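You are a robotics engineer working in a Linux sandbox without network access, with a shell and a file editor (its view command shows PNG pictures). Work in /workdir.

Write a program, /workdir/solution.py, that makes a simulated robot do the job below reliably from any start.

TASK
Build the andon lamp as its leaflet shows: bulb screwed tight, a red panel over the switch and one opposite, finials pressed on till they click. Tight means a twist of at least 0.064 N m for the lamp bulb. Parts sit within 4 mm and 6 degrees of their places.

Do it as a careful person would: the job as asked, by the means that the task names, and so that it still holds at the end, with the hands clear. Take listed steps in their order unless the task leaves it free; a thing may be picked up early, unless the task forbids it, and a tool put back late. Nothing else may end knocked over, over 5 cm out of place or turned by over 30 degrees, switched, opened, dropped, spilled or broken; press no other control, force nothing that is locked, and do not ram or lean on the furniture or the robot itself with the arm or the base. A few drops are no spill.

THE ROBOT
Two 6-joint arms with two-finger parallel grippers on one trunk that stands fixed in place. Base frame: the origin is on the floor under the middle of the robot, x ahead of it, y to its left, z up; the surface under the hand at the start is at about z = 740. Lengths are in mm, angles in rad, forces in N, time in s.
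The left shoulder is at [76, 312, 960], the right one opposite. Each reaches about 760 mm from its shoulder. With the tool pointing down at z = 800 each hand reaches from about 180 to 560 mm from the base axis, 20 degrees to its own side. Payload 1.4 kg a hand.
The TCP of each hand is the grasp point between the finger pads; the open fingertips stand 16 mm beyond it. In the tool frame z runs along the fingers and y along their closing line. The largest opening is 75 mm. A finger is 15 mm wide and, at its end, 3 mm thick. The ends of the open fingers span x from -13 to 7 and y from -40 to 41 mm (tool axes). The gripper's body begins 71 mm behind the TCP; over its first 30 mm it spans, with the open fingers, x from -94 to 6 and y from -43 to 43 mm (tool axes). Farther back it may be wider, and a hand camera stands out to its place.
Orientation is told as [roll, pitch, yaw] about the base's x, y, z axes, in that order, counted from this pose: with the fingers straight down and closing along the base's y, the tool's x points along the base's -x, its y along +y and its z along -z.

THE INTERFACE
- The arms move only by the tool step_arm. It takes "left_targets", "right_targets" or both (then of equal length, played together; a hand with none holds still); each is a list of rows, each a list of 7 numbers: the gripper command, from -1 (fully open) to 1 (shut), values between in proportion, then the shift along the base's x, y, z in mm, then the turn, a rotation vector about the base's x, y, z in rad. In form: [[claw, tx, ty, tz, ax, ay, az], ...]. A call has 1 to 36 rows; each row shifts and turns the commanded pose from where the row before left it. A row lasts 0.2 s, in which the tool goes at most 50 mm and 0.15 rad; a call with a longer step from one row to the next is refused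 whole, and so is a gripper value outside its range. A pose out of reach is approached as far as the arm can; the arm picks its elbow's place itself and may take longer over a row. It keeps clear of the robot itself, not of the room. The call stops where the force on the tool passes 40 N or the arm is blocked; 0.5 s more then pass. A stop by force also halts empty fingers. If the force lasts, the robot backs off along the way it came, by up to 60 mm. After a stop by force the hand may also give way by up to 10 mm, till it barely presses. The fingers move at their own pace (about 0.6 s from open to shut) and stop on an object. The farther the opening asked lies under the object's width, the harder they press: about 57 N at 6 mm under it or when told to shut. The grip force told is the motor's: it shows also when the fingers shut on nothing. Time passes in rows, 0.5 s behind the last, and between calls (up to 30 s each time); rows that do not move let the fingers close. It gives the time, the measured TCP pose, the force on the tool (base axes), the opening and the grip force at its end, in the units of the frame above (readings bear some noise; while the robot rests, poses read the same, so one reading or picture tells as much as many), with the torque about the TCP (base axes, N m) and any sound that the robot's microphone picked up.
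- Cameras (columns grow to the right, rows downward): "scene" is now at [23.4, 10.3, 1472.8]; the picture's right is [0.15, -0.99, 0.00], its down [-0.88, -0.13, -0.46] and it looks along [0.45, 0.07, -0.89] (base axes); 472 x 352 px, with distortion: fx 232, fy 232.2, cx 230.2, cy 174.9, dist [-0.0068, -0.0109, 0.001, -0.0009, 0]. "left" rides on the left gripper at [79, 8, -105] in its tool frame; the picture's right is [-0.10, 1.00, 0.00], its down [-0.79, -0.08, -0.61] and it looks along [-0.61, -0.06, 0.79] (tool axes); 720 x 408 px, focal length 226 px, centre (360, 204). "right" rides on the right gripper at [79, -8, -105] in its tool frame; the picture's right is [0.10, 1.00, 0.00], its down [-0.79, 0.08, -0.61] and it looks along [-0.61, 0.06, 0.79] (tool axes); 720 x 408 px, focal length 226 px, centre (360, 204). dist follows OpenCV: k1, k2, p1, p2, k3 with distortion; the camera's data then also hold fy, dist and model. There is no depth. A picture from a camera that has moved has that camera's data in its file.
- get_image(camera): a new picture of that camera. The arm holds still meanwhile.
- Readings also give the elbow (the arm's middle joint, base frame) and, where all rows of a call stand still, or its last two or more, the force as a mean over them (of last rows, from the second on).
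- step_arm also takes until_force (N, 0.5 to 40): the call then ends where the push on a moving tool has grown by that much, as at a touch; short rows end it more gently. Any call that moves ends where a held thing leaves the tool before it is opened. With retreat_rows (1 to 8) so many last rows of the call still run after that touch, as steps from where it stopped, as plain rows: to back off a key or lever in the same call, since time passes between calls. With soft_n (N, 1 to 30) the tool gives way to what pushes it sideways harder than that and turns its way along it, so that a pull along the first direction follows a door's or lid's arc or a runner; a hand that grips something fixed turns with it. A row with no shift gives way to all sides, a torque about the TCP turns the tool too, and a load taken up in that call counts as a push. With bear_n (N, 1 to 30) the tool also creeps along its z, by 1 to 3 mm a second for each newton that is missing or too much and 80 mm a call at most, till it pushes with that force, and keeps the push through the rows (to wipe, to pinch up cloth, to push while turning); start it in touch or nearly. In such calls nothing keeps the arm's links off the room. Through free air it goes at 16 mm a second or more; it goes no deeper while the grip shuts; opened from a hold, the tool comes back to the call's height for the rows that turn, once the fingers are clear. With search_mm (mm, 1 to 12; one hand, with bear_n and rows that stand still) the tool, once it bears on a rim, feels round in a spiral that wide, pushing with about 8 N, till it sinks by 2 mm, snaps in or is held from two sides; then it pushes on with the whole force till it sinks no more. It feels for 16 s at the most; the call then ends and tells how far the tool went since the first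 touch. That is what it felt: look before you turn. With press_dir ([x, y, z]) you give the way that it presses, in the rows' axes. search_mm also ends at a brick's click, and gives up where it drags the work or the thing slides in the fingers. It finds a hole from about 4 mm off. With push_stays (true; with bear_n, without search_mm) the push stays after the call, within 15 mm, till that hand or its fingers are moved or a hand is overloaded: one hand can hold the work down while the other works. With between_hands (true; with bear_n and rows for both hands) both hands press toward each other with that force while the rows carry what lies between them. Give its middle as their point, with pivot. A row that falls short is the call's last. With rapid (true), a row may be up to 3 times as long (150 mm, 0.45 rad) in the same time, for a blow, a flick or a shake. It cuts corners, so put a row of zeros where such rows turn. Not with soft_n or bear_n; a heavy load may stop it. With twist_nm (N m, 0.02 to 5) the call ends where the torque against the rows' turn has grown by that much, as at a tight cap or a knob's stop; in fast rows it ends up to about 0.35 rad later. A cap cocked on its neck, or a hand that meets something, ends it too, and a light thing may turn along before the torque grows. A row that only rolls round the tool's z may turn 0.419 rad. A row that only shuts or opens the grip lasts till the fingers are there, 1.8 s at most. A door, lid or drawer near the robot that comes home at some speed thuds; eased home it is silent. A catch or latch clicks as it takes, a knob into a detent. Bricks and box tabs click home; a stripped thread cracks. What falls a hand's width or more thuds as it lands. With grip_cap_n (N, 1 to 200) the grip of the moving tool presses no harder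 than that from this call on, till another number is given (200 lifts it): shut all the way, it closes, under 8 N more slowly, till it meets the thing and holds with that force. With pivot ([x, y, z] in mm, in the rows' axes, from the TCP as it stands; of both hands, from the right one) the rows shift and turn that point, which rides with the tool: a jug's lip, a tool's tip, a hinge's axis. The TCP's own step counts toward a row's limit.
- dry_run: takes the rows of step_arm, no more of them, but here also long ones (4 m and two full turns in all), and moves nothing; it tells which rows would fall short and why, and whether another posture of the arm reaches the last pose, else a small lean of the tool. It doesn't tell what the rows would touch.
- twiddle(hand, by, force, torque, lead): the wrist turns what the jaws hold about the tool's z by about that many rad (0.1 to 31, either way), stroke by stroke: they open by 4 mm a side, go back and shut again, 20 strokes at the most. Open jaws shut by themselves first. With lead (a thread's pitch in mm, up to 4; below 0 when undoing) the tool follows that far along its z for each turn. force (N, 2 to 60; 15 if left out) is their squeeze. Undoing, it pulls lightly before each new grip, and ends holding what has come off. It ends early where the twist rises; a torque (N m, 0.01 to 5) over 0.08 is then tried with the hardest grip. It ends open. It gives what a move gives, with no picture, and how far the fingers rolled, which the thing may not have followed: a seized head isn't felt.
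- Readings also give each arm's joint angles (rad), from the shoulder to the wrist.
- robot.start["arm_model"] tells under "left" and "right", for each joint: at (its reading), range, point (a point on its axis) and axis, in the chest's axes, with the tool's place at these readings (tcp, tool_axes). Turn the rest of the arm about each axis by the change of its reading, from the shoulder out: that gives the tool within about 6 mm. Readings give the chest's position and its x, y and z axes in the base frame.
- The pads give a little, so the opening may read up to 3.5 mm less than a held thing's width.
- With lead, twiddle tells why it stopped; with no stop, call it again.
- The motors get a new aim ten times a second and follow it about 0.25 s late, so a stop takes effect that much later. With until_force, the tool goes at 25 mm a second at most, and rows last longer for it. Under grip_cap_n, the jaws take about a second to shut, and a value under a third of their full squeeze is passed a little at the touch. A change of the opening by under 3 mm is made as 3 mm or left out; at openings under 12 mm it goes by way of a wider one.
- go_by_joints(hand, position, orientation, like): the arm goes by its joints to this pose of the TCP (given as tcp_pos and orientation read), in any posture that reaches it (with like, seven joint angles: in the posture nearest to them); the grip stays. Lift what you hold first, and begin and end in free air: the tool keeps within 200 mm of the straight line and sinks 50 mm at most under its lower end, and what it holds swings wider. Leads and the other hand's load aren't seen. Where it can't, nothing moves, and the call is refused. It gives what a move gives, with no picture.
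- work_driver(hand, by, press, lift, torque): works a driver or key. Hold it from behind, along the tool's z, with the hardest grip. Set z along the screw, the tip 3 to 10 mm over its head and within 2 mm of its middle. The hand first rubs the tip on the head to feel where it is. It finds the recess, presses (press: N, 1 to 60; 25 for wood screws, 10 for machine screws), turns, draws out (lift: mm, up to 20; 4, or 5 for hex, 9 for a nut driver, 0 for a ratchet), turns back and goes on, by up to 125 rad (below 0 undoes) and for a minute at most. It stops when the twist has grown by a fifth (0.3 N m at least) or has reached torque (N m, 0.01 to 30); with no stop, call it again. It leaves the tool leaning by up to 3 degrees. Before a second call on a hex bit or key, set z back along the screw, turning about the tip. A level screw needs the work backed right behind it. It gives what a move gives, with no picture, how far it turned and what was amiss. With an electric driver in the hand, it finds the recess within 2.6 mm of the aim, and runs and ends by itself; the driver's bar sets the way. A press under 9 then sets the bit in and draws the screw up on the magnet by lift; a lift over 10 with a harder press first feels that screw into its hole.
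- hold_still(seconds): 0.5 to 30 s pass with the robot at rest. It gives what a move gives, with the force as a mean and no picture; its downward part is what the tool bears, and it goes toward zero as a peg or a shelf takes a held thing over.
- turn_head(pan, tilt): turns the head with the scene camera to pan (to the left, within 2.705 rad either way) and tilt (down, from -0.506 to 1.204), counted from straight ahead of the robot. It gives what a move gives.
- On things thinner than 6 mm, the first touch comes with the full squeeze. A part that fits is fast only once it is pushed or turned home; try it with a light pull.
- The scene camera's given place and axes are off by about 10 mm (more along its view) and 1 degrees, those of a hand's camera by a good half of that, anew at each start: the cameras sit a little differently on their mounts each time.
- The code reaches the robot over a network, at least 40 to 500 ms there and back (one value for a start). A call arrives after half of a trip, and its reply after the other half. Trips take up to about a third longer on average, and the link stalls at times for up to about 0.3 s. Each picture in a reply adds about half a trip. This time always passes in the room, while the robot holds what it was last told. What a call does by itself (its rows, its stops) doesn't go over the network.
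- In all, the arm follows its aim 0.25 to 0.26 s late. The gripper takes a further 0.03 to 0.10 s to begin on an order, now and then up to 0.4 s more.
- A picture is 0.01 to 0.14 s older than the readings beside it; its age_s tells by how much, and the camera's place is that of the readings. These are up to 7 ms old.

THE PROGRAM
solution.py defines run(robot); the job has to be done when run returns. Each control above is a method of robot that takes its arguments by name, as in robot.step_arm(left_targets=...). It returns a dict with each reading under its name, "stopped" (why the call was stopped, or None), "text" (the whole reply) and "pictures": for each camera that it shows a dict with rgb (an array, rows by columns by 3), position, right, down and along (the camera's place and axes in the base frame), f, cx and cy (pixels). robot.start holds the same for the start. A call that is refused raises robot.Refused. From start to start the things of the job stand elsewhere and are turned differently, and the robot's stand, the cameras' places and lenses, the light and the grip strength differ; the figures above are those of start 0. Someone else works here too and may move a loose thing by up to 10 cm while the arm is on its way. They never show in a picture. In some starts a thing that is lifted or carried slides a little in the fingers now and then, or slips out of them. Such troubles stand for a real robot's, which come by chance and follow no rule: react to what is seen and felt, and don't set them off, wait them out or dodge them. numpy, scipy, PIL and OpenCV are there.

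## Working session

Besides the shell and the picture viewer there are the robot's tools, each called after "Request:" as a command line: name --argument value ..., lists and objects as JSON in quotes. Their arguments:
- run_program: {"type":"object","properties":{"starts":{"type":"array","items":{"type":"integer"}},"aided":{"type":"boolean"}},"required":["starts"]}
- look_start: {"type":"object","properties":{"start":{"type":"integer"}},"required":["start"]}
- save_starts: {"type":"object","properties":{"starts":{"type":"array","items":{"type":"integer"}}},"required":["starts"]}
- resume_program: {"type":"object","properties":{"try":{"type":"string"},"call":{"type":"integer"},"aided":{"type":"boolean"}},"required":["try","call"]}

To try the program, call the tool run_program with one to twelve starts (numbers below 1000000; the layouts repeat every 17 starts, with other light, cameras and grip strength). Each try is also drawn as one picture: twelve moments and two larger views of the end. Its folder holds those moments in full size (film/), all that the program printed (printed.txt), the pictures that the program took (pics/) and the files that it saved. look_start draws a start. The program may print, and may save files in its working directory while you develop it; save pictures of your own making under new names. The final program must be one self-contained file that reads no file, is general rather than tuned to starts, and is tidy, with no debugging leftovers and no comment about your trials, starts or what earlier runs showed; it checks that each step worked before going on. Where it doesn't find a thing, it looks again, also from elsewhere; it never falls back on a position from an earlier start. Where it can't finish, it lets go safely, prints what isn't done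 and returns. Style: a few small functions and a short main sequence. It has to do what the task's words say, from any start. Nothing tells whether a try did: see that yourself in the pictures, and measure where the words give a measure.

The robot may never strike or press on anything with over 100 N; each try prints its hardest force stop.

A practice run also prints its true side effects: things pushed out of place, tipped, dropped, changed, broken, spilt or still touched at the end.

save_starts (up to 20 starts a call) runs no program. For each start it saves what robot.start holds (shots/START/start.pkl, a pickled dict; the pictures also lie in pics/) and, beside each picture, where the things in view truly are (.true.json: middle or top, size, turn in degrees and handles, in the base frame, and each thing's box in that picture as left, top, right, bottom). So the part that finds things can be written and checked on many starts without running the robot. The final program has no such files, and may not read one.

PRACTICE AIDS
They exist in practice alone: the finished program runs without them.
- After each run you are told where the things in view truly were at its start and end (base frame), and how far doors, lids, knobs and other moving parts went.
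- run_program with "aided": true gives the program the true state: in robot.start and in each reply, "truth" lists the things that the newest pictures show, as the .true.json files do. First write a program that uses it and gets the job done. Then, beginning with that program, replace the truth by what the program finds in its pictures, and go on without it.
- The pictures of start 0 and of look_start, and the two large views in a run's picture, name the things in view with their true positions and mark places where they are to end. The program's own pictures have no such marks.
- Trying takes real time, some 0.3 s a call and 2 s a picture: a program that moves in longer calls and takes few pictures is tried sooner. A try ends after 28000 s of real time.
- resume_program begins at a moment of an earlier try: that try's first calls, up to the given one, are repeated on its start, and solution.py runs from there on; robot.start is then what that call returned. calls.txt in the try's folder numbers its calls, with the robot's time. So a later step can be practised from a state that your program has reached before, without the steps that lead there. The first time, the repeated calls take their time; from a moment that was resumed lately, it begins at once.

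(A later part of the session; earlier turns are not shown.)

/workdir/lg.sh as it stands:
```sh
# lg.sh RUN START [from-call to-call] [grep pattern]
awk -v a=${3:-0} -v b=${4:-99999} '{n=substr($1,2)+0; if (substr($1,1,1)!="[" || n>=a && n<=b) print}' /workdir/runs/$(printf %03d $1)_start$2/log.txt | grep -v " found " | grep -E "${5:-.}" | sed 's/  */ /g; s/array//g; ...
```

```bash
cd /workdir; for s in 81 91 84 86 94 93; do echo "== $s"; grep -E "MOVE|TRIAL|FIXED|STUCK|setback" runs/028_start$s/log.txt | cut -c1-150; done
```

```text
== 81
[118]   MOVE left 4.9 [-16.   0.  53.] [54.8  0.4 97.8] 50.0
[132]   TRIAL B 1 0 0 0 OK  foot [-1.5  5.5 -6.1] rot [20.  3.  4.] F [-4.1  0.  -2.2] near [-0.8  0.   0.1] err [-0.3 -1.4  1.1] J4 1.27
[135]   FIXED (array([-0.6, -2.2,  0.9]), -90.0, 1)
[138]   TRIAL D 1 0 0 0 BAD foot [ 1.7  0.4 -3.5] rot [ 3. -3. -0.] F [ 5.1 -1.1  4.1] near [ 0.4  0.  -6.2] err [-0.6 -2.2  0.9] J4 1.34
[144]   TRIAL E 1 0 0 0 BAD foot [-4.7  2.5 -4.5] rot [ 8. 13. -1.] F [ 2.7 -0.9  2.9] near [ 1.5 -0.2  7.6] err [-0.5  0.3  1.6] J4 1.35
[153]   TRIAL B 1 2.5 1.5 0 BAD foot [-0.3  4.1 -4.9] rot [ 4. 11.  8.] F [-7.5  1.8 -4. ] near [-2.1  0.5  1.2] err [0.1 2.  1.9] J4 1.32
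[159]   TRIAL D 1 2.5 1.5 0 BAD foot [ 5.9  1.5 -5.1] rot [-4. -5.  4.] F [ 5.6 -0.8  3.1] near [ 5.5  1.1 -0.3] err [-0.3  2.   2. ] J4 1.32
[162]   FIXED (array([-0.6,  3. ,  2.8]), -89.0, 5)
[165]   TRIAL E 1 2.5 1.5 0 BAD foot [ 2.2 -0.6 -3.8] rot [-13.   4.   2.] F [-0.7 -0.9  0.2] near [ 0.9 -0.1 -0.6] err [-0.6  3.   2.8] J4 1.23
[173]   TRIAL B 1 -2.5 -1.5 0 BAD foot [-5.1  9.5 -4.9] rot [36. 12.  6.] F [-1.5  0.4 -1.6] near [-1.7 -0.2 -0.1] err [0.2 1.  2.1] J4 1.27
[178]   TRIAL D 1 -2.5 -1.5 0 BAD foot [-4.6  6.6 -5.8] rot [29. 13.  7.] F [-1.6  0.2  2.4] near [ 0.  -0.1  1.9] err [-0.1  0.7  2.1] J4 1.26
[181]   FIXED (array([0.1, 2.5, 2.8]), -89.0, 7)
[183]   TRIAL E 1 -2.5 -1.5 0 BAD foot [-4.7  3.7 -4.1] rot [19. 11.  4.] F [ 3.6 -0.9  3.8] near [ 1.   0.3 -0.5] err [0.1 2.5 2.8] J4 1.19
[192]   TRIAL B 1 2.5 -1.5 0 BAD foot [ 4.3  7.7 -4.3] rot [28. -7.  8.] F [-0.2  0.2  0.4] near [-0.6 -0.1 -6.5] err [ 0.2 -0.3  2.7] J4 1.19
[198]   TRIAL D 1 2.5 -1.5 0 BAD foot [ 4.9  5.7 -5.6] rot [29. -7.  7.] F [ 4.4 -0.9  4.3] near [0.2 1.1 2.8] err [-0.3 -0.3  2.2] J4 1.18
[204]   TRIAL E 1 2.5 -1.5 0 BAD foot [ 1.9  4.9 -4.2] rot [26.  1.  0.] F [ 2.4 -1.   1.3] near [ 0.2  1.6 -4.4] err [-0.1  1.5  1.8] J4 1.20
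[212]   TRIAL B 1 -2.5 1.5 0 OK  foot [-5.   5.  -6.1] rot [ 7. 11. 13.] F [1.3 0.8 1.6] near [-0.3  0.5 -1.2] err [-0.1  2.1  2.3] J4 1.14
[218]   TRIAL D 1 -2.5 1.5 0 BAD foot [-5.5  4.4 -5.9] rot [ 1. 11.  3.] F [ 4.  -0.2  3.7] near [0.7 0.3 0.3] err [-0.3  2.   3.5] J4 1.15
[221]   FIXED (array([0.1, 2.7, 2.7]), -90.0, 6)
[223]   TRIAL E 1 -2.5 1.5 0 BAD foot [-5.6  0.7 -4.4] rot [-5. 12. -1.] F [ 3.8 -0.6  2.6] near [-0.1  0.4 -0.8] err [0.1 2.7 2.7] J4 1.08
[232]   TRIAL B 1 0 1.5 -6 BAD foot [ 1.8 -1.4 -5.6] rot [-13. -10.   0.] F [-2.4  0.7  1.2] near [ 1.3 -0.6 -1.8] err [-0.   0.1  2.7] J4 1.05
[238]   TRIAL D 1 0 1.5 -6 BAD foot [ 5.6 -0.  -5.7] rot [-11. -19.   5.] F [ 4.  -0.7  5. ] near [-0.9  1.  -2.8] err [-0.3  0.5  3.2] J4 1.04
[244]   TRIAL E 1 0 1.5 -6 OK  foot [ 0.3 -3.1 -6.3] rot [-12.  -6.  -4.] F [ 3.  -0.9  1.4] near [-0.   0.1 -0.4] err [-0.8  0.9  3.1] J4 1.05
[253]   TRIAL B 1 4.5 0 0 OK  foot [ 4.6  5.5 -6.6] rot [19.  6.  6.] F [-1.1  0.2 -0.5] near [-0.7  2.9 -0.3] err [-0.8  1.4  3.1] J4 1.12
[259]   TRIAL D 1 4.5 0 0 OK  foot [ 3.7  7.4 -6.4] rot [17.  7.  7.] F [-0.1  0.1  1.4] near [-1.2 -0.3  0.9] err [-0.5  1.7  3.4] J4 1.12
[265]   TRIAL E 1 4.5 0 0 OK  foot [ 4.2  1.9 -7.6] rot [12.  5.  6.] F [ 2.7 -0.9  2.6] near [ 2.  -0.8  4.6] err [-0.9  1.8  3.1] J4 1.10
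[271]   FIXED (array([-0.8,  2.7,  3.2]), -89.0, 7)
[274]   TRIAL B 1 -4.5 0 0 BAD foot [-5.2  4.7 -5.8] rot [ 8.  7. 10.] F [-1.3  1.   2.4] near [0.4 0.1 3.3] err [-0.8  2.7  3.2] J4 0.99
[280]   TRIAL D 1 -4.5 0 0 OK  foot [-9.2  5.2 -6.3] rot [19. 17.  0.] F [ 2.2 -0.4  0.7] near [-0.1  1.7  0.5] err [-0.4  0.6  3.5] J4 1.02
[286]   TRIAL E 1 -4.5 0 0 OK  foot [-5.7  3.3 -7.1] rot [13. 12.  7.] F [1.9 0.3 1.2] near [-0.9  1.5  0.2] err [-0.7  1.3  3.6] J4 1.00
== 91
[87]   setback: the fingers do not get round the finial
[101]   setback: the finial is not where it was
[116]   setback: the fingers do not get round the finial
[225]   MOVE left 5.0 [-16.   0.  53.] [61.8 -0.3 97.8] 50.0
[239]   TRIAL D 1 0 0 0 OK  foot [ -1.1   5.2 -10.3] rot [13. 17. -2.] F [ 3.  -0.9  3.4] near [ 1.4 -0.1 -0.5] err [-0.6 -0.8 -0.1] J4 1.23
[245]   TRIAL E 1 0 0 0 OK  foot [ -2.5   3.5 -10.5] rot [17. 21.  2.] F [ 0.6 -0.6  0.4] near [-0.8 -0.1 -4.5] err [-0.8 -0.8  0.5] J4 1.22
[251]   TRIAL B 1 0 0 0 BAD foot [-2.7  3.2 -3.7] rot [14.  2.  1.] F [-7.1  0.7 -3.7] near [-1.  -0.3 -2.7] err [-0.8 -1.1  0.5] J4 1.21
[260]   TRIAL D 1 2.5 1.5 0 BAD foot [ 4.2  0.7 -0.2] rot [ -1. -10.  -2.] F [ 5.2 -1.   4.9] near [ 0.7 -0.1  2.7] err [-0.8 -1.  -0.7] J4 1.21
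[265]   TRIAL E 1 2.5 1.5 0 OK  foot [ 0.3  2.7 -9.1] rot [ 6. 15.  1.] F [ 3.  -0.9  0.8] near [-0.2 -0.6  0.7] err [ 0.4 -0.5  1. ] J4 1.21
[270]   TRIAL B 1 2.5 1.5 0 OK  foot [ 1.5  1.5 -8.3] rot [ 3. 13.  3.] F [-3.4  0.1 -1.5] near [-0.2  0.7  2.1] err [-0.7  0.4  0.8] J4 1.21
[279]   TRIAL D 1 -2.5 -1.5 0 OK  foot [ -3.4   2.1 -17.6] rot [29. 25. -1.] F [ 5.  -1.5  1.8] near [ 1.3 -0.4  6.5] err [-0.3  0.1 -0.6] J4 1.18
[285]   TRIAL E 1 -2.5 -1.5 0 BAD foot [-3.9  4.5 -2.2] rot [26.  8.  2.] F [-0.6  0.   0.5] near [-0.6  0.6  0.2] err [-0.7  1.6  1.3] J4 1.21
[291]   TRIAL B 1 -2.5 -1.5 0 BAD foot [-4.6  7.4 -3.2] rot [22.  7. 10.] F [-7.5  1.2 -2.6] near [ 1.3 -0.1  3.7] err [-0.8  1.7  0.7] J4 1.19
[297]   FIXED (array([-0.6,  2.3,  0.9]), -90.0, 4)
[299]   TRIAL D 1 2.5 -1.5 0 BAD foot [ 3.2  3.6 -1.9] rot [14.  4. -2.] F [ 5.1 -0.4  4.6] near [-0.7  0.3  1.7] err [-0.6  2.3  0.9] J4 1.17
[305]   TRIAL E 1 2.5 -1.5 0 BAD foot [ 2.5  1.1 -2.9] rot [18.  3. -4.] F [ 5.1 -1.   3. ] near [ 0.1 -0.6  4.2] err [-0.4  0.2  0.4] J4 1.17
[311]   TRIAL B 1 2.5 -1.5 0 BAD foot [ 2.8  7.5 -3.6] rot [30. -4.  5.] F [-3.5  1.6 -2.4] near [-0.2 -0.1 -4.6] err [-0.5  0.3  0.6] J4 1.16
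[319]   TRIAL D 1 -2.5 1.5 0 OK  foot [ -3.    0.9 -12.6] rot [ 4. 15. -2.] F [ 6.3 -1.4  1.8] near [-1.1  0.  -1.8] err [-0.7  0.5  1.8] J4 1.10
[325]   TRIAL E 1 -2.5 1.5 0 OK  foot [-4.3  0.6 -6.3] rot [-2.  0. -7.] F [-3.3 -0.1 -2.7] near [ 0.5  0.9 -5.4] err [-0.6  1.7  0. ] J4 1.10
[331]   TRIAL B 1 -2.5 1.5 0 BAD foot [-2.3  2.6 -2.7] rot [-7. -3.  1.] F [-4.8 -0.2 -1.9] near [-0.4  0.1 -3. ] err [-0.6  1.   1.9] J4 1.11
[339]   TRIAL D 1 0 1.5 -6 OK  foot [ -3.4  -0.6 -22.5] rot [ 6. 22.  7.] F [ 6.6 -2.1  2.9] near [-0.3  1.2  1.7] err [-0.9  0.7  1. ] J4 1.06
[345]   TRIAL E 1 0 1.5 -6 BAD foot [ 3.3 -3.4 -4.3] rot [-14. -14.  -0.] F [-1.1 -0.2  1.9] near [-1.4  2.3 -3.1] err [-0.9  1.2  1.4] J4 1.08
[348]   FIXED (array([-0.3,  2.3,  1.9]), -90.0, 4)
[351]   TRIAL B 1 0 1.5 -6 OK  foot [ -1.8   1.9 -11.5] rot [1. 9. 5.] F [ 0.2 -0.1  1.2] near [0.4 1.2 1.2] err [-0.3  2.3  1.9] J4 1.02
[360]   TRIAL D 1 4.5 0 0 BAD foot [ 5.   2.  -1.6] rot [-0. -6.  4.] F [-5.4  0.8 -0.3] near [ 2.2 -0.4  2.2] err [-0.3 -0.3  0.7] J4 1.06
[366]   TRIAL E 1 4.5 0 0 BAD foot [ 4.5 -1.  -2. ] rot [ 1. -2.  1.] F [ 5.2 -0.6  4.4] near [ 1.4  0.2 -8.1] err [-0.6  0.9  1.1] J4 1.07
[371]   TRIAL B 1 4.5 0 0 BAD foot [ 6.3  5.8 -2.9] rot [17. -7.  6.] F [0.7 0.1 1.5] near [-0.2 -1.   1.3] err [-0.7  0.8  0.4] J4 1.09
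[379]   TRIAL D 1 -4.5 0 0 BAD foot [-5.4  2.6 -4.3] rot [10. 14.  3.] F [ 6.7 -1.1  5.8] near [ 0.7  0.1 -0.8] err [-0.7  1.4  1.6] J4 1.07
[382]   FIXED (array([-0.7,  2.3,  1.3]), -90.0, 4)
[384]   TRIAL E 1 -4.5 0 0 BAD foot [-5.2  1.  -2.9] rot [ 2.  6. -0.] F [ 0.1 -0.8  0.5] near [-1.   0.7  0.9] err [-0.7  2.3  1.3] J4 0.99
[389]   TRIAL B 1 -4.5 0 0 BAD foot [-7.5  3.8 -3.9] rot [12.  9.  5.] F [-4.6  0.  -0.3] near [0.6 0.5 0. ] err [-0.6  0.3  1. ] J4 0.99
== 84
[173]   MOVE left 5.9 [-32.   0.  53.] [15.2  4.8 97.8] 30.0
[187]   TRIAL B 1 0 0 0 OK  foot [-3.   2.4 -9.5] rot [12. 14. -3.] F [ 0.6  0.2 -0.5] near [ 0.8  0.2 -1.2] err [-0.1  0.5  0.2] J4 1.41
[193]   TRIAL D 1 0 0 0 OK  foot [ -2.3   3.4 -14.2] rot [12. 21. -0.] F [ 4.1 -0.3  1.7] near [-0.1  0.4  2.5] err [-0.2  0.1  0.5] J4 1.40
[198]   TRIAL E 1 0 0 0 OK  foot [-1.6  2.4 -8.6] rot [13. 12. -1.] F [-3.1  0.  -2. ] near [ 0.9  0.4 -0.1] err [-0.1  1.3 -0.8] J4 1.40
[207]   TRIAL B 1 2.5 1.5 0 OK  foot [ 0.4  3.1 -7.6] rot [ 3.  8. -0.] F [-3.4  0.3 -1.7] near [-0.5 -0.2 -1.6] err [-0.4  1.1  0.1] J4 1.39
[212]   TRIAL D 1 2.5 1.5 0 OK  foot [  0.4   2.8 -13.3] rot [ 8. 19. -2.] F [ 0.6 -0.6  0.2] near [-0.1  0.2  1.4] err [0.  0.5 0.2] J4 1.39
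[218]   TRIAL E 1 2.5 1.5 0 OK  foot [ -1.3   1.9 -10.2] rot [ 4. 19.  2.] F [ 4.2 -0.8  1.6] near [1.7 0.  6. ] err [0.1 0.1 0.2] J4 1.39
[226]   TRIAL B 1 -2.5 -1.5 0 BAD foot [-4.2  7.6 -1.2] rot [26. -1.  6.] F [5.1 0.2 4.8] near [ 1.  -0.9  1.9] err [-0.4  0.8  0.1] J4 1.40
[232]   TRIAL D 1 -2.5 -1.5 0 OK  foot [-2.9  3.5 -6.3] rot [24.  9. -3.] F [ 2.3 -0.1  1.8] near [ 1.6 -0.9  0. ] err [-0.5  0.6 -0. ] J4 1.41
[238]   TRIAL E 1 -2.5 -1.5 0 BAD foot [-1.1  2.1 -1.8] rot [17. -8. -1.] F [-1.  -1.3  1. ] near [-0.5  0.2 -1.4] err [-0.2  0.9 -0. ] J4 1.39
[246]   TRIAL B 1 2.5 -1.5 0 OK  foot [-0.   2.8 -9.2] rot [19. 16. -3.] F [-3.9  0.3 -2.4] near [-1.8 -0.3 -1.2] err [-0.7  1.6 -0.2] J4 1.42
[252]   TRIAL D 1 2.5 -1.5 0 OK  foot [ -0.2   2.7 -11.8] rot [19. 22. -2.] F [-3.8  0.2 -2.2] near [-0.9  0.5  2.7] err [-0.   1.2  0.3] J4 1.41
[258]   TRIAL E 1 2.5 -1.5 0 BAD foot [-4.2  3.8 -1.8] rot [23. 22.  1.] F [ 3.7 -0.7  3.9] near [ 2.8 -0.7 -0.8] err [-0.9  1.3 -0.8] J4 1.45
[264]   FIXED (array([0.2, 2.4, 0.4]), -88.0, 1)
[266]   TRIAL B 1 -2.5 1.5 0 OK  foot [-5.1  0.8 -9. ] rot [-1. 12.  1.] F [-0.2  0.3 -1.6] near [-1.2  0.8 -1.1] err [0.2 2.4 0.4] J4 1.35
[271]   TRIAL D 1 -2.5 1.5 0 OK  foot [ -3.    1.7 -11. ] rot [-0. 15. -4.] F [ 0.3 -0.5 -0.5] near [-1.2 -0.6  0. ] err [ 0.3 -0.   0.1] J4 1.36
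[276]   TRIAL E 1 -2.5 1.5 0 BAD foot [-2.6 -2.  -1.1] rot [-14.  -1.   2.] F [-0.5  1.   1.4] near [ 1.1 -0.4 -0.3] err [ 0.2 -0.5 -0.9] J4 1.36
[284]   TRIAL B 1 0 1.5 -6 BAD foot [ 1.6 -4.4 -2.1] rot [-34. -10.   5.] F [-2.3  0.2  2.3] near [-0.6 -1.1  0.3] err [-0.1 -0.8 -0.3] J4 1.32
[289]   TRIAL D 1 0 1.5 -6 BAD foot [ 4.2 -4.3 -1.9] rot [-39. -14.   3.] F [4.2 1.4 6.5] near [-0.6 -0.1  0.9] err [-0.4  0.   0.3] J4 1.33
[294]   TRIAL E 1 0 1.5 -6 BAD foot [ 2.4 -4.3 -1.8] rot [-33. -13.   1.] F [2.  0.6 4.4] near [ 0.3 -0.6 -1.4] err [ 0.3 -0.4 -1.3] J4 1.33
[302]   TRIAL B 1 4.5 0 0 OK  foot [  1.9   5.1 -10.8] rot [21. 16.  5.] F [-1.3 -0.5 -1.2] near [0.7 0.7 1.5] err [ 0.1 -0.4 -0.9] J4 1.37
[307]   TRIAL D 1 4.5 0 0 BAD foot [ 6.7 -1.3  0.3] rot [-10.   0.   3.] F [4.6 1.3 4.9] near [-0.6  0.8  0.1] err [ 0.7 -0.6  0.3] J4 1.39
[313]   TRIAL E 1 4.5 0 0 BAD foot [4.6 1.7 0.8] rot [ 6. -3. -1.] F [-1.   0.6  1.6] near [-0.4 -0.4 -1. ] err [-0.1 -0.6 -0.5] J4 1.39
[321]   TRIAL B 1 -4.5 0 0 BAD foot [-3.3  1.7  0. ] rot [ 7. -7.  0.] F [0.6 0.9 4.5] near [-0.2  0.   0.1] err [-0.2  0.2 -0.2] J4 1.35
[326]   TRIAL D 1 -4.5 0 0 OK  foot [ -3.2   3.9 -11.2] rot [11.  9.  2.] F [ 4.6 -0.4  1.4] near [-0.3 -0.7 -2. ] err [ 0.1  0.5 -0.8] J4 1.34
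[331]   TRIAL E 1 -4.5 0 0 BAD foot [-5.6  1.   0. ] rot [3. 1. 1.] F [ 1.2 -0.1  3.1] near [ 0.3 -0.  -0.5] err [-0.2 -0.2 -0.1] J4 1.36
== 86
[93]   setback: the fingers do not get round the battery
[169]   MOVE right 4.3 [-16.   0.  53.] [14.8 -3.3 97.8] 50.0
[182]   TRIAL E 1 0 0 0 OK  foot [-3.2 -5.  -7. ] rot [-23.  13.  -9.] F [4.2 1.3 2.7] near [-1.4 -1.3 -4.3] err [ 0.1  1.5 -0.8] J4 0.98
[188]   TRIAL B 1 0 0 0 OK  foot [-1.3 -5.6 -7.7] rot [-17.  10.  -8.] F [-1.3 -0.7 -0.5] near [-0.5 -0.6  0.5] err [ 0.7  1.1 -0.2] J4 0.97
[193]   TRIAL D 1 0 0 0 OK  foot [ -2.1  -6.6 -15.8] rot [-29.  28. -15.] F [5.6 1.7 2.7] near [1.  0.2 0.1] err [ 0.7 -0.3 -0.6] J4 0.98
[202]   TRIAL E 1 2.5 1.5 0 OK  foot [ -2.5  -4.4 -15.6] rot [-12.  33.  -6.] F [2.2 0.5 2.6] near [1.7 0.5 4.4] err [0.2 1.5 0. ] J4 0.98
[207]   TRIAL B 1 2.5 1.5 0 OK  foot [ -0.9  -6.5 -11.7] rot [-11.  24. -14.] F [-4.7 -1.5 -2.2] near [0.9 0.1 0.2] err [0.3 1.7 0.5] J4 0.97
[213]   TRIAL D 1 2.5 1.5 0 OK  foot [ -0.4  -5.2 -11.8] rot [-12.  20.  -7.] F [-3.1  0.  -2.4] near [-1.2  0.7  1.6] err [ 1.1  1.1 -0.1] J4 0.97
[221]   TRIAL E 1 -2.5 -1.5 0 OK  foot [ -3.1  -6.  -11.3] rot [-30.  12.  -7.] F [4.2 1.4 2.9] near [-0.1  0.2 -2.3] err [ 0.7  1.8 -0.5] J4 0.97
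[226]   TRIAL B 1 -2.5 -1.5 0 OK  foot [-5.  -6.9 -9.9] rot [-31.  13.  -8.] F [0.2 0.5 0.3] near [ 0.9  0.7 -1.5] err [ 2.2 -0.1  0.7] J4 0.96
[232]   TRIAL D 1 -2.5 -1.5 0 OK  foot [ -5.6  -5.9 -12.4] rot [-32.  21.  -2.] F [-0.2  1.3 -1.6] near [ 0.1 -1.  -3.8] err [ 1.4  1.7 -0.1] J4 0.97
[240]   TRIAL E 1 2.5 -1.5 0 OK  foot [ -3.3  -6.  -13.4] rot [-35.  25.  -1.] F [-5.   0.  -3.3] near [ 1.   0.5 -0.2] err [ 0.7  1.5 -0.5] J4 1.01
[245]   TRIAL B 1 2.5 -1.5 0 BAD foot [ 4.1 -7.1 -1.2] rot [-20.  -8.  -6.] F [-2.9 -1.5  0. ] near [-0.8 -0.3  2.2] err [-0.4  1.6 -0.3] J4 0.99
[250]   TRIAL D 1 2.5 -1.5 0 BAD foot [ 7.7 -2.5 -0.4] rot [-16. -12.  -6.] F [3.7 0.9 5.9] near [-1.3 -0.8 -0.5] err [0.6 1.1 0.1] J4 0.99
[258]   TRIAL E 1 -2.5 1.5 0 OK  foot [-3.5 -3.1 -8.7] rot [-6. 13. -5.] F [-3.   0.2 -1.2] near [-1.4  0.6 -1. ] err [ 1.7  0.8 -0.4] J4 0.93
[263]   TRIAL B 1 -2.5 1.5 0 OK  foot [-2.6 -5.1 -6.1] rot [-6.  3. -4.] F [3.3 1.1 1.3] near [ 0.7 -0.9  0.5] err [ 1.4 -0.5 -0.5] J4 0.94
[268]   TRIAL D 1 -2.5 1.5 0 OK  foot [ -3.1  -3.5 -11.5] rot [-6. 12. -4.] F [3.1 0.9 0.8] near [-0.2  0.2 -1.5] err [1.6 1.6 0.1] J4 0.92
[276]   TRIAL E 1 0 1.5 -6 OK  foot [ -2.5  -3.4 -18.4] rot [-8. 13. -3.] F [-1.5 -0.6 -1.1] near [ 0.3 -1.   1.9] err [ 0.7  0.2 -0.3] J4 0.90
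[282]   TRIAL B 1 0 1.5 -6 OK  foot [ -3.3  -3.2 -15.3] rot [-4. 10. -2.] F [2.1 0.5 0.4] near [0.4 1.4 1.5] err [ 0.8  0.6 -0. ] J4 0.91
[288]   TRIAL D 1 0 1.5 -6 OK  foot [ -2.6  -2.5 -14.6] rot [-5. 12. -7.] F [0.6 0.7 0.6] near [-1.1  0.8 -2.1] err [0.5 1.8 0.2] J4 0.91
[297]   TRIAL E 1 4.5 0 0 BAD foot [9.4 4.  0.3] rot [  9. -11.  -0.] F [3.  0.7 5. ] near [ 0.   0.3 -1.5] err [ 1.  -0.  -0.2] J4 0.97
[303]   TRIAL B 1 4.5 0 0 BAD foot [ 3.8 -1.9 -0.6] rot [ 2. -4. -2.] F [0.4 1.4 1. ] near [-0.7 -1.3 -0.2] err [ 1.3  0.9 -0.1] J4 0.96
[309]   TRIAL D 1 4.5 0 0 OK  foot [  1.9  -7.  -12.8] rot [-23.  22.  -7.] F [4.1 1.9 2.3] near [-0.3  0.   0.1] err [1.3 1.5 0. ] J4 0.98
[318]   TRIAL E 1 -4.5 0 0 BAD foot [-5.5 -2.5  0.6] rot [-4. -4. -2.] F [5.4 1.2 6. ] near [-0.7  0.7 -5.6] err [ 1.2  0.8 -0.4] J4 0.95
[324]   TRIAL B 1 -4.5 0 0 BAD foot [-4.6 -4.9  0.5] rot [ -9. -10.  -8.] F [5.2 1.3 5.9] near [-0.7 -0.5 -4.1] err [2.  1.5 0.8] J4 0.93
[330]   TRIAL D 1 -4.5 0 0 BAD foot [-5.2 -0.6 -1. ] rot [3. 7. 0.] F [ 1.7 -0.8  4. ] near [-0.5 -0.1  1.4] err [1.7 1.1 0.1] J4 0.96
== 94
[158]   MOVE left 8.4 [-16.   0.  53.] [14.6  4.9 97.8] 45.0
[172]   TRIAL D 1 0 0 0 OK  foot [-3.7  3.8 -6.8] rot [16. 13.  2.] F [ 2.9 -0.5  1.2] near [ 0.6 -0.  -2.4] err [-0.5  0.7 -0.4] J4 1.39
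[177]   TRIAL E 1 0 0 0 OK  foot [ -2.7   3.6 -10.3] rot [15. 18.  4.] F [-1.2 -0.6 -0.6] near [-1.3 -0.2  0.7] err [ 0.   1.2 -0.2] J4 1.36
[182]   TRIAL B 1 0 0 0 OK  foot [-3.1  3.2 -9.3] rot [13. 14.  2.] F [-2.9 -1.3 -1.8] near [ 0.7 -0.2 -0.6] err [-0.4  1.2 -0.7] J4 1.36
[191]   TRIAL D 1 2.5 1.5 0 OK  foot [ -0.2   3.1 -16.3] rot [ 7. 24. -0.] F [-3.4 -0.8 -1.6] near [ 0.2 -0.7  0.3] err [-0.1  0.2 -0.4] J4 1.36
[197]   TRIAL E 1 2.5 1.5 0 BAD foot [1.  0.2 0.4] rot [-3. -8. -2.] F [1.7 0.2 3.1] near [-0.3 -1.4 -4.7] err [-0.5  1.  -1. ] J4 1.36
[202]   TRIAL B 1 2.5 1.5 0 BAD foot [1.6 1.7 1.4] rot [-6.  0.  8.] F [-3.7 -0.4 -0.8] near [ 1.7  0.1 -0.4] err [ 0.8  0.8 -0. ] J4 1.36
[210]   TRIAL D 1 -2.5 -1.5 0 OK  foot [ -3.3   4.4 -11.9] rot [28. 18.  5.] F [-2.8 -0.5 -1.4] near [-1.4 -0.2 -0.3] err [ 0.1  1.5 -0.5] J4 1.36
[215]   TRIAL E 1 -2.5 -1.5 0 BAD foot [-2.9  1.5  0. ] rot [14. -4. -3.] F [2.8 0.5 1.6] near [ 0.9 -0.2 -1.1] err [-0.1  1.1 -0.5] J4 1.36
[221]   TRIAL B 1 -2.5 -1.5 0 OK  foot [ -4.2   4.3 -11.1] rot [28. 10. -3.] F [-2.7  0.  -1.7] near [-0.3 -0.7 -1. ] err [ 0.3  0.9 -0.5] J4 1.36
[230]   TRIAL D 1 2.5 -1.5 0 OK  foot [  1.7   4.1 -11.6] rot [28. 17. -2.] F [3.4 0.2 0.1] near [-0.2  0.7 -1.2] err [-0.5  1.  -0.8] J4 1.39
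[235]   TRIAL E 1 2.5 -1.5 0 BAD foot [ 3.9  2.3 -0.8] rot [ 17. -10.   6.] F [ 6.5 -0.1  5.3] near [ 0.8 -0.1 -0.4] err [-1.3  1.3 -0.9] J4 1.36
[240]   TRIAL B 1 2.5 -1.5 0 OK  foot [ -0.5   4.2 -11.3] rot [25. 15.  3.] F [-3.3 -0.7 -1.8] near [0.1 0.4 1.8] err [ 0.2  0.7 -0.2] J4 1.37
[248]   TRIAL D 1 -2.5 1.5 0 OK  foot [-4.2  2.3 -9.8] rot [8. 9. 2.] F [2.2 0.7 0.4] near [-0.7  0.2 -1.4] err [ 0.2  1.  -0.2] J4 1.33
[254]   TRIAL E 1 -2.5 1.5 0 OK  foot [ -3.9   0.5 -10.1] rot [-4. 10.  3.] F [-1.1 -1.1 -1. ] near [-0.5  0.3  1. ] err [ 0.8  0.8 -0.3] J4 1.32
[260]   TRIAL B 1 -2.5 1.5 0 OK  foot [ -4.3   2.3 -11.3] rot [ 5. 11.  1.] F [-2.8  0.  -2.5] near [1.6 0.4 0.5] err [-0.1  0.8 -0.5] J4 1.33
[268]   TRIAL D 1 0 1.5 -6 OK  foot [ -2.6   1.8 -22.3] rot [ 9. 19.  4.] F [3.4 0.1 0. ] near [0.7 0.7 0.5] err [ 0.1  1.  -0.9] J4 1.30
[274]   TRIAL E 1 0 1.5 -6 BAD foot [ 4.4 -4.  -0.6] rot [-28. -20.  -3.] F [-2.2 -0.8  1.9] near [-0.4  1.6 -1.2] err [ 0.2  1.5 -0.2] J4 1.32
[279]   TRIAL B 1 0 1.5 -6 OK  foot [ -2.3   2.1 -16.7] rot [ 6. 14.  2.] F [ 1.6 -0.1  1. ] near [-0.   0.7 -0.7] err [ 0.2  1.1 -0.1] J4 1.32
[287]   TRIAL D 1 4.5 0 0 BAD foot [ 6.1  4.  -0.2] rot [ 5. -7.  4.] F [ 0.6 -0.5  3.7] near [-0.3  0.   2.6] err [-0.3  0.9 -0.4] J4 1.38
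[292]   TRIAL E 1 4.5 0 0 BAD foot [8.  0.1 0.6] rot [ -8. -16.  -3.] F [0.1 0.3 2. ] near [-0.9  0.   1.5] err [-0.1  1.2 -0.9] J4 1.37
[297]   TRIAL B 1 4.5 0 0 BAD foot [ 7.6  3.5 -0.5] rot [ 11. -13.  10.] F [ 0.3 -0.1  2.4] near [-0.2  0.3 -1.4] err [ 0.1  1.2 -0.8] J4 1.36
[305]   TRIAL D 1 -4.5 0 0 BAD foot [-4.   2.2 -0.7] rot [2. 1. 8.] F [ 3.9 -0.7  3. ] near [ 0.2 -0.4 -2.7] err [-0.2  0.9 -0.5] J4 1.34
[310]   TRIAL E 1 -4.5 0 0 BAD foot [-4.1 -0.1 -0.8] rot [0. 1. 1.] F [ 0.5 -0.5  1.3] near [-0.7  0.5  0.6] err [0.3 0.6 0.4] J4 1.35
[316]   TRIAL B 1 -4.5 0 0 BAD foot [-4.4  3.4 -0.7] rot [ 6. -1.  2.] F [-0.4  0.6  1.4] near [-0.3  0.   0. ] err [-0.5  1.4 -0.6] J4 1.35
== 93
[203]   MOVE left 8.4 [-16.   0.  53.] [27.6  1.1 97.8] 45.0
[217]   TRIAL B 1 0 0 0 OK  foot [ -2.3   3.6 -12.4] rot [15. 14.  2.] F [-5.1 -1.6 -2.1] near [-0.6  0.4  1.2] err [0.1 0.9 1. ] J4 1.36
[222]   TRIAL D 1 0 0 0 OK  foot [ -2.3   4.1 -12. ] rot [16. 18.  1.] F [5.8 0.3 0.9] near [ 1.1 -0.3 -0.7] err [-0.3  0.9  0.3] J4 1.37
[228]   TRIAL E 1 0 0 0 OK  foot [ -2.3   3.5 -10.5] rot [20. 15. -4.] F [-3.9  0.1 -2.3] near [-0.4 -0.7  0.8] err [-0.4  1.1  0.7] J4 1.37
[236]   TRIAL B 1 2.5 1.5 0 OK  foot [ -0.    3.5 -11.4] rot [ 9. 13.  0.] F [-1.  -1.4 -0.8] near [-0.  -0.4 -0.7] err [0.3 0.9 0.5] J4 1.37
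[241]   TRIAL D 1 2.5 1.5 0 OK  foot [  0.3   3.3 -15.1] rot [ 8. 24.  1.] F [4.  0.1 0.5] near [-0.   0.3  2.2] err [0.4 0.4 0.2] J4 1.37
[246]   TRIAL E 1 2.5 1.5 0 BAD foot [ 3.9 -1.2 -0.9] rot [-14. -10.  -1.] F [-2.5  0.6  0.8] near [-0.5  0.  -1.6] err [0.1 0.6 0.9] J4 1.36
[255]   TRIAL B 1 -2.5 -1.5 0 BAD foot [-3.4  2.8 -1.2] rot [13.  3.  1.] F [-3.4 -0.7  0.7] near [ 0.6 -0.4 -0.2] err [-0.4  0.8  0.1] J4 1.37
[260]   TRIAL D 1 -2.5 -1.5 0 OK  foot [ -2.8   5.  -12.9] rot [29. 18.  2.] F [-1.7 -0.7  0.2] near [ 0.6 -0.3  1.8] err [0.3 0.6 0.9] J4 1.37
[265]   TRIAL E 1 -2.5 -1.5 0 BAD foot [-2.   3.3 -1.7] rot [22. -3.  0.] F [1.7 0.2 2.8] near [ 0.1  0.7 -1.9] err [-0.3  0.4  0.7] J4 1.38
[273]   TRIAL B 1 2.5 -1.5 0 OK  foot [  0.6   4.6 -12.4] rot [27. 16. -1.] F [3.3 0.2 1.5] near [-0.7  0.3 -1.9] err [-0.6  1.   1. ] J4 1.37
[278]   TRIAL D 1 2.5 -1.5 0 OK  foot [ -0.1   3.1 -10.1] rot [26. 21. -2.] F [-1.1 -0.3  0.1] near [ 0.5  0.5 -1.2] err [-0.3  0.8  0.9] J4 1.39
[284]   TRIAL E 1 2.5 -1.5 0 BAD foot [ 1.7  2.1 -2.1] rot [18.  2. -6.] F [ 2.1 -0.2  2.2] near [0.2 0.3 2.1] err [0.2 1.8 0.8] J4 1.39
[292]   TRIAL B 1 -2.5 1.5 0 BAD foot [-3.8  1.5 -1.5] rot [-3.  2.  4.] F [0.1 0.3 1. ] near [ 0.6 -0.8 -0.3] err [-0.3  1.6  0.9] J4 1.36
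[297]   TRIAL D 1 -2.5 1.5 0 OK  foot [ -4.5   0.8 -12.5] rot [ 2. 21. -2.] F [-4.4 -0.7 -2.4] near [0.4 0.  0.1] err [-0.1  2.   1.2] J4 1.35
[302]   TRIAL E 1 -2.5 1.5 0 BAD foot [-4.2  1.  -1.8] rot [-5.  7.  3.] F [0.5 0.5 3. ] near [ 0.5 -0.3  0.6] err [-0.   1.9  1.6] J4 1.36
[308]   FIXED (array([0.3, 2.4, 0.8]), -89.0, 2)
[310]   TRIAL B 1 0 1.5 -6 OK  foot [ -1.9   4.1 -17.3] rot [11.  8.  0.] F [-2.1  0.3 -0.9] near [-0.5  0.1 -0.4] err [0.3 2.4 0.8] J4 1.31
[315]   TRIAL D 1 0 1.5 -6 BAD foot [ 3.6 -3.9 -1.9] rot [-34. -12.   4.] F [4.8 1.6 5.4] near [-0.2 -0.2  0.4] err [ 0.1 -1.2  0.8] J4 1.31
[320]   TRIAL E 1 0 1.5 -6 BAD foot [ 1.1 -4.1 -2.4] rot [-32.  -9.   4.] F [-1.8  0.5  0.5] near [-0.3  0.2  0.7] err [ 0.2 -0.3  0.5] J4 1.31
[329]   TRIAL B 1 4.5 0 0 BAD foot [ 6.1 -0.8 -1.1] rot [-17.  -1.   5.] F [-1.9 -0.1  0.8] near [-0.6  0.2 -0.8] err [-0.  -0.9  0. ] J4 1.35
[334]   TRIAL D 1 4.5 0 0 BAD foot [ 4.4 -0.8 -0.3] rot [-7.  2.  4.] F [7.3 1.6 5. ] near [ 1.4  0.3 -1. ] err [0.4 0.  0. ] J4 1.35
[339]   TRIAL E 1 4.5 0 0 BAD foot [4.6 1.5 0.2] rot [ 8. -8. -6.] F [0.8 0.6 1.8] near [-1.1  0.4 -1.4] err [-0.  -1.3 -0.3] J4 1.36
[347]   TRIAL B 1 -4.5 0 0 BAD foot [-2.  -0.4  0.8] rot [ -4. -17.   2.] F [ 4.6 -0.1  4.1] near [-1.2  0.1  0.8] err [-0.5 -0.2  0.1] J4 1.31
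[352]   TRIAL D 1 -4.5 0 0 OK  foot [-5.   1.6 -9.7] rot [11. 13. -3.] F [-3.3 -0.6 -2.1] near [-0.2 -0.2  0.6] err [ 0.4 -0.   0.2] J4 1.32
[357]   TRIAL E 1 -4.5 0 0 OK  foot [ -4.3   3.1 -11. ] rot [15. 12.  2.] F [ 1.3 -0.5  0.4] near [-0.5 -0.1  0.7] err [ 0.2 -0.4 -2.5] J4 1.31
```

```bash
cd /workdir && cat hooks.py && cat dbg.py && W=230 ./lg.sh 028 81 118 160
```

```text
import sys,os,time; sys.path.insert(0,'/workdir')
import rec
np.set_printoptions(precision=1,suppress=True,linewidth=200)
def said(reply):
    return ' | '.join(l for l in reply['text'].split('\n') if not l.startswith(('time','left','right','chest','head pan','truth')))[:260]
def checkpoint(bench,steps):
    bench.left=len(steps)
    if not steps or len(steps)>21: return
    what=f"{steps[0][3].kind} {steps[0][3].local[:2, 3]}" if len(steps)<20 else steps[0][0]
    n=bench.robot.n; print(f'== {what} call {n} t={max(a.reply["time"] for a in bench.arms):.0f} cpu={time.process_time():.0f}',flush=True)
    rec.dump((bench,bench.seats),f'state{n}.pkl',globals())
    if len(steps)<=STOP: raise SystemExit
STOP=-1
def keep(bench,part,views,found):
    import copy
    b=copy.copy(bench); b.overview=None; b.arms=[]; b.seats=[]; V=[copy.copy(v) for v in views]
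    for v in V: v.tint=None; v.rgb=cv2.imencode('.png',v.rgb)[1]
    rec.dump((b,part,V,found,found and true(part.kind,found.pose[:3,3])),f'exam{bench.robot.n}.pkl',globals())
def report(bench):
    print('== end',f't={max(a.reply["time"] for a in bench.arms):.0f} cpu={time.process_time():.0f}',sum(bool(s.part) for s in bench.seats))
    builtins.print('filled',sum(bool(s.part and s.fast) for s in bench.seats),'of 19')
def resume(bench):
    import glob
    now=bench.robot.start['time']
    if now<1: return bench
    C=[]
    for f in glob.glob(f'/workdir/runs/*_start{START}/state*.pkl'):
        d,n=f[:-4].split('/state')
        if os.path.exists(d+'/calls.txt') and d!=os.getcwd():
            t=[float(l.split()[1]) for l in open(d+'/calls.txt') if l.split()[0]==n]
            if t: C.append((round(abs(t[0]-now),0),-int(d.split('/')[-1][:3]),f,int(n)))
    _,_,f,n=min(C); bench.robot.n=n; print('resumed',f,min(C)[0])
    b,old=rec.restore(f,globals(),bench.robot); b.seats=lamp_seats(b.base)
    for k,v in bench.__dict__.items(): b.__dict__.setdefault(k,v)
    for a,new in zip(b.arms,bench.arms):
        for k,v in new.__dict__.items(): a.__dict__.setdefault(k,v)
    for t in b.things:
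        for k,v in bench.base.__dict__.items(): t.__dict__.setdefault(k,v)
    for s,o in zip(b.seats,old): s.part,s.fast=o.part,getattr(o,"fast",s.fast)
    return b
import builtins,traceback
LOG=open('log.txt','w')
def print(*a,**k): builtins.print(*([f'[{REC[0].n}]'] if REC else []),*a,file=LOG,flush=True)
REC=[]
def mm(g): return g*[1,1,1,1e3,1e3,1e3]
START=int(os.getcwd().split('start')[-1]) if 'start' in os.getcwd() else 0
NAMES={'battery pack':'battery','bulb holder':'holder','lamp bulb':'bulb','brass finial':'finial','plain rail':'plain rail','lipped rail':'lipped rail','lamp post':'post','red lamp panel':'red panel','cream lamp panel':'cream panel'}
def true(kind,p):
    """true place less p, yaw, tilt"""
    r=REC[0]
    if not r.truth: return ''
    if not hasattr(true,'base'):
        import lay; d=os.getcwd(); os.chdir('/workdir'); true.base=lay.base(START%17); os.chdir(d)
    c=[(np.array(t['centre'])-true.base-p,t['yaw'],t['tilt']) for t in r.truth if NAMES.get(t['name'])==kind]
    return min(c,key=lambda c:norm(c[0])) if c else ''
from dat import *
def rd(run,s): return glob.glob(f'/workdir/runs/{int(run):03d}_start{s}')[0]
def states(run,s): return sorted(int(f.split('state')[1][:-4]) for f in glob.glob(rd(run,s)+'/state*.pkl'))
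def restore(run,s,n,C): return rec.restore(rd(run,s)+f'/state{n}.pkl',globals(),types.SimpleNamespace(start=rec.unstrip(C[0][2])))
def view_at(b,C,u):
    for a in b.arms: a.read([c[2] for c in C[:u] if 'left_tcp_pos' in c[2]][-1])
    cam=C[u][1]['camera']; return b.arms[cam=='right'],View(rec.unstrip(C[u][2])['pictures'][cam])
def survey_views(run,s):
    C=rec.calls(run,s); n=states(run,s)[0]; b,_=restore(run,s,n,C); b.found=b.loose(); b.things=[t for t in b.things if t not in b.found]; V=[]
    for u in range(6,n+1):
        if C[u][0]=='get_image' and C[u][1]['camera']!='scene':
            a,v=view_at(b,C,u); b.look(a,view=v); v.n=u
            if v.placed: V.append(study(b,v))
    return b,V
def pics(run,s,ns,cols=2,scale=1,box=None):
    C=rec.calls(run,s); ims=[]
    for n in ns:
        while C[n][0]!='get_image': n+=1
        im=list(rec.unstrip(C[n][2])['pictures'].values())[0]['rgb']; im=np.ascontiguousarray(im[::-1,::-1] if im.shape[1]>700 else im)
        ims.append(zoom(im,box or (0,0,9999,9999),scale,.8))
    sheet(ims,cols,labels=ns)
def crop(v,p,r,s=200):
    c=apply(inv(v.pose),np.array(p,float)); uv=v.project(c); r=r*v.f/max(c[2],1)
    return cv2.warpAffine(v.rgb,np.array([[-2*r/s,0,uv[0]+r],[0,-2*r/s,uv[1]+r]]),(s,s),flags=cv2.INTER_CUBIC|cv2.WARP_INVERSE_MAP) if c[2]>20 and v.holds(uv) else None./lg.sh: line 2: printf: 028: invalid octal number
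awk: fatal: cannot open file `/workdir/runs/002_start81/log.txt' for reading: No such file or directory
```

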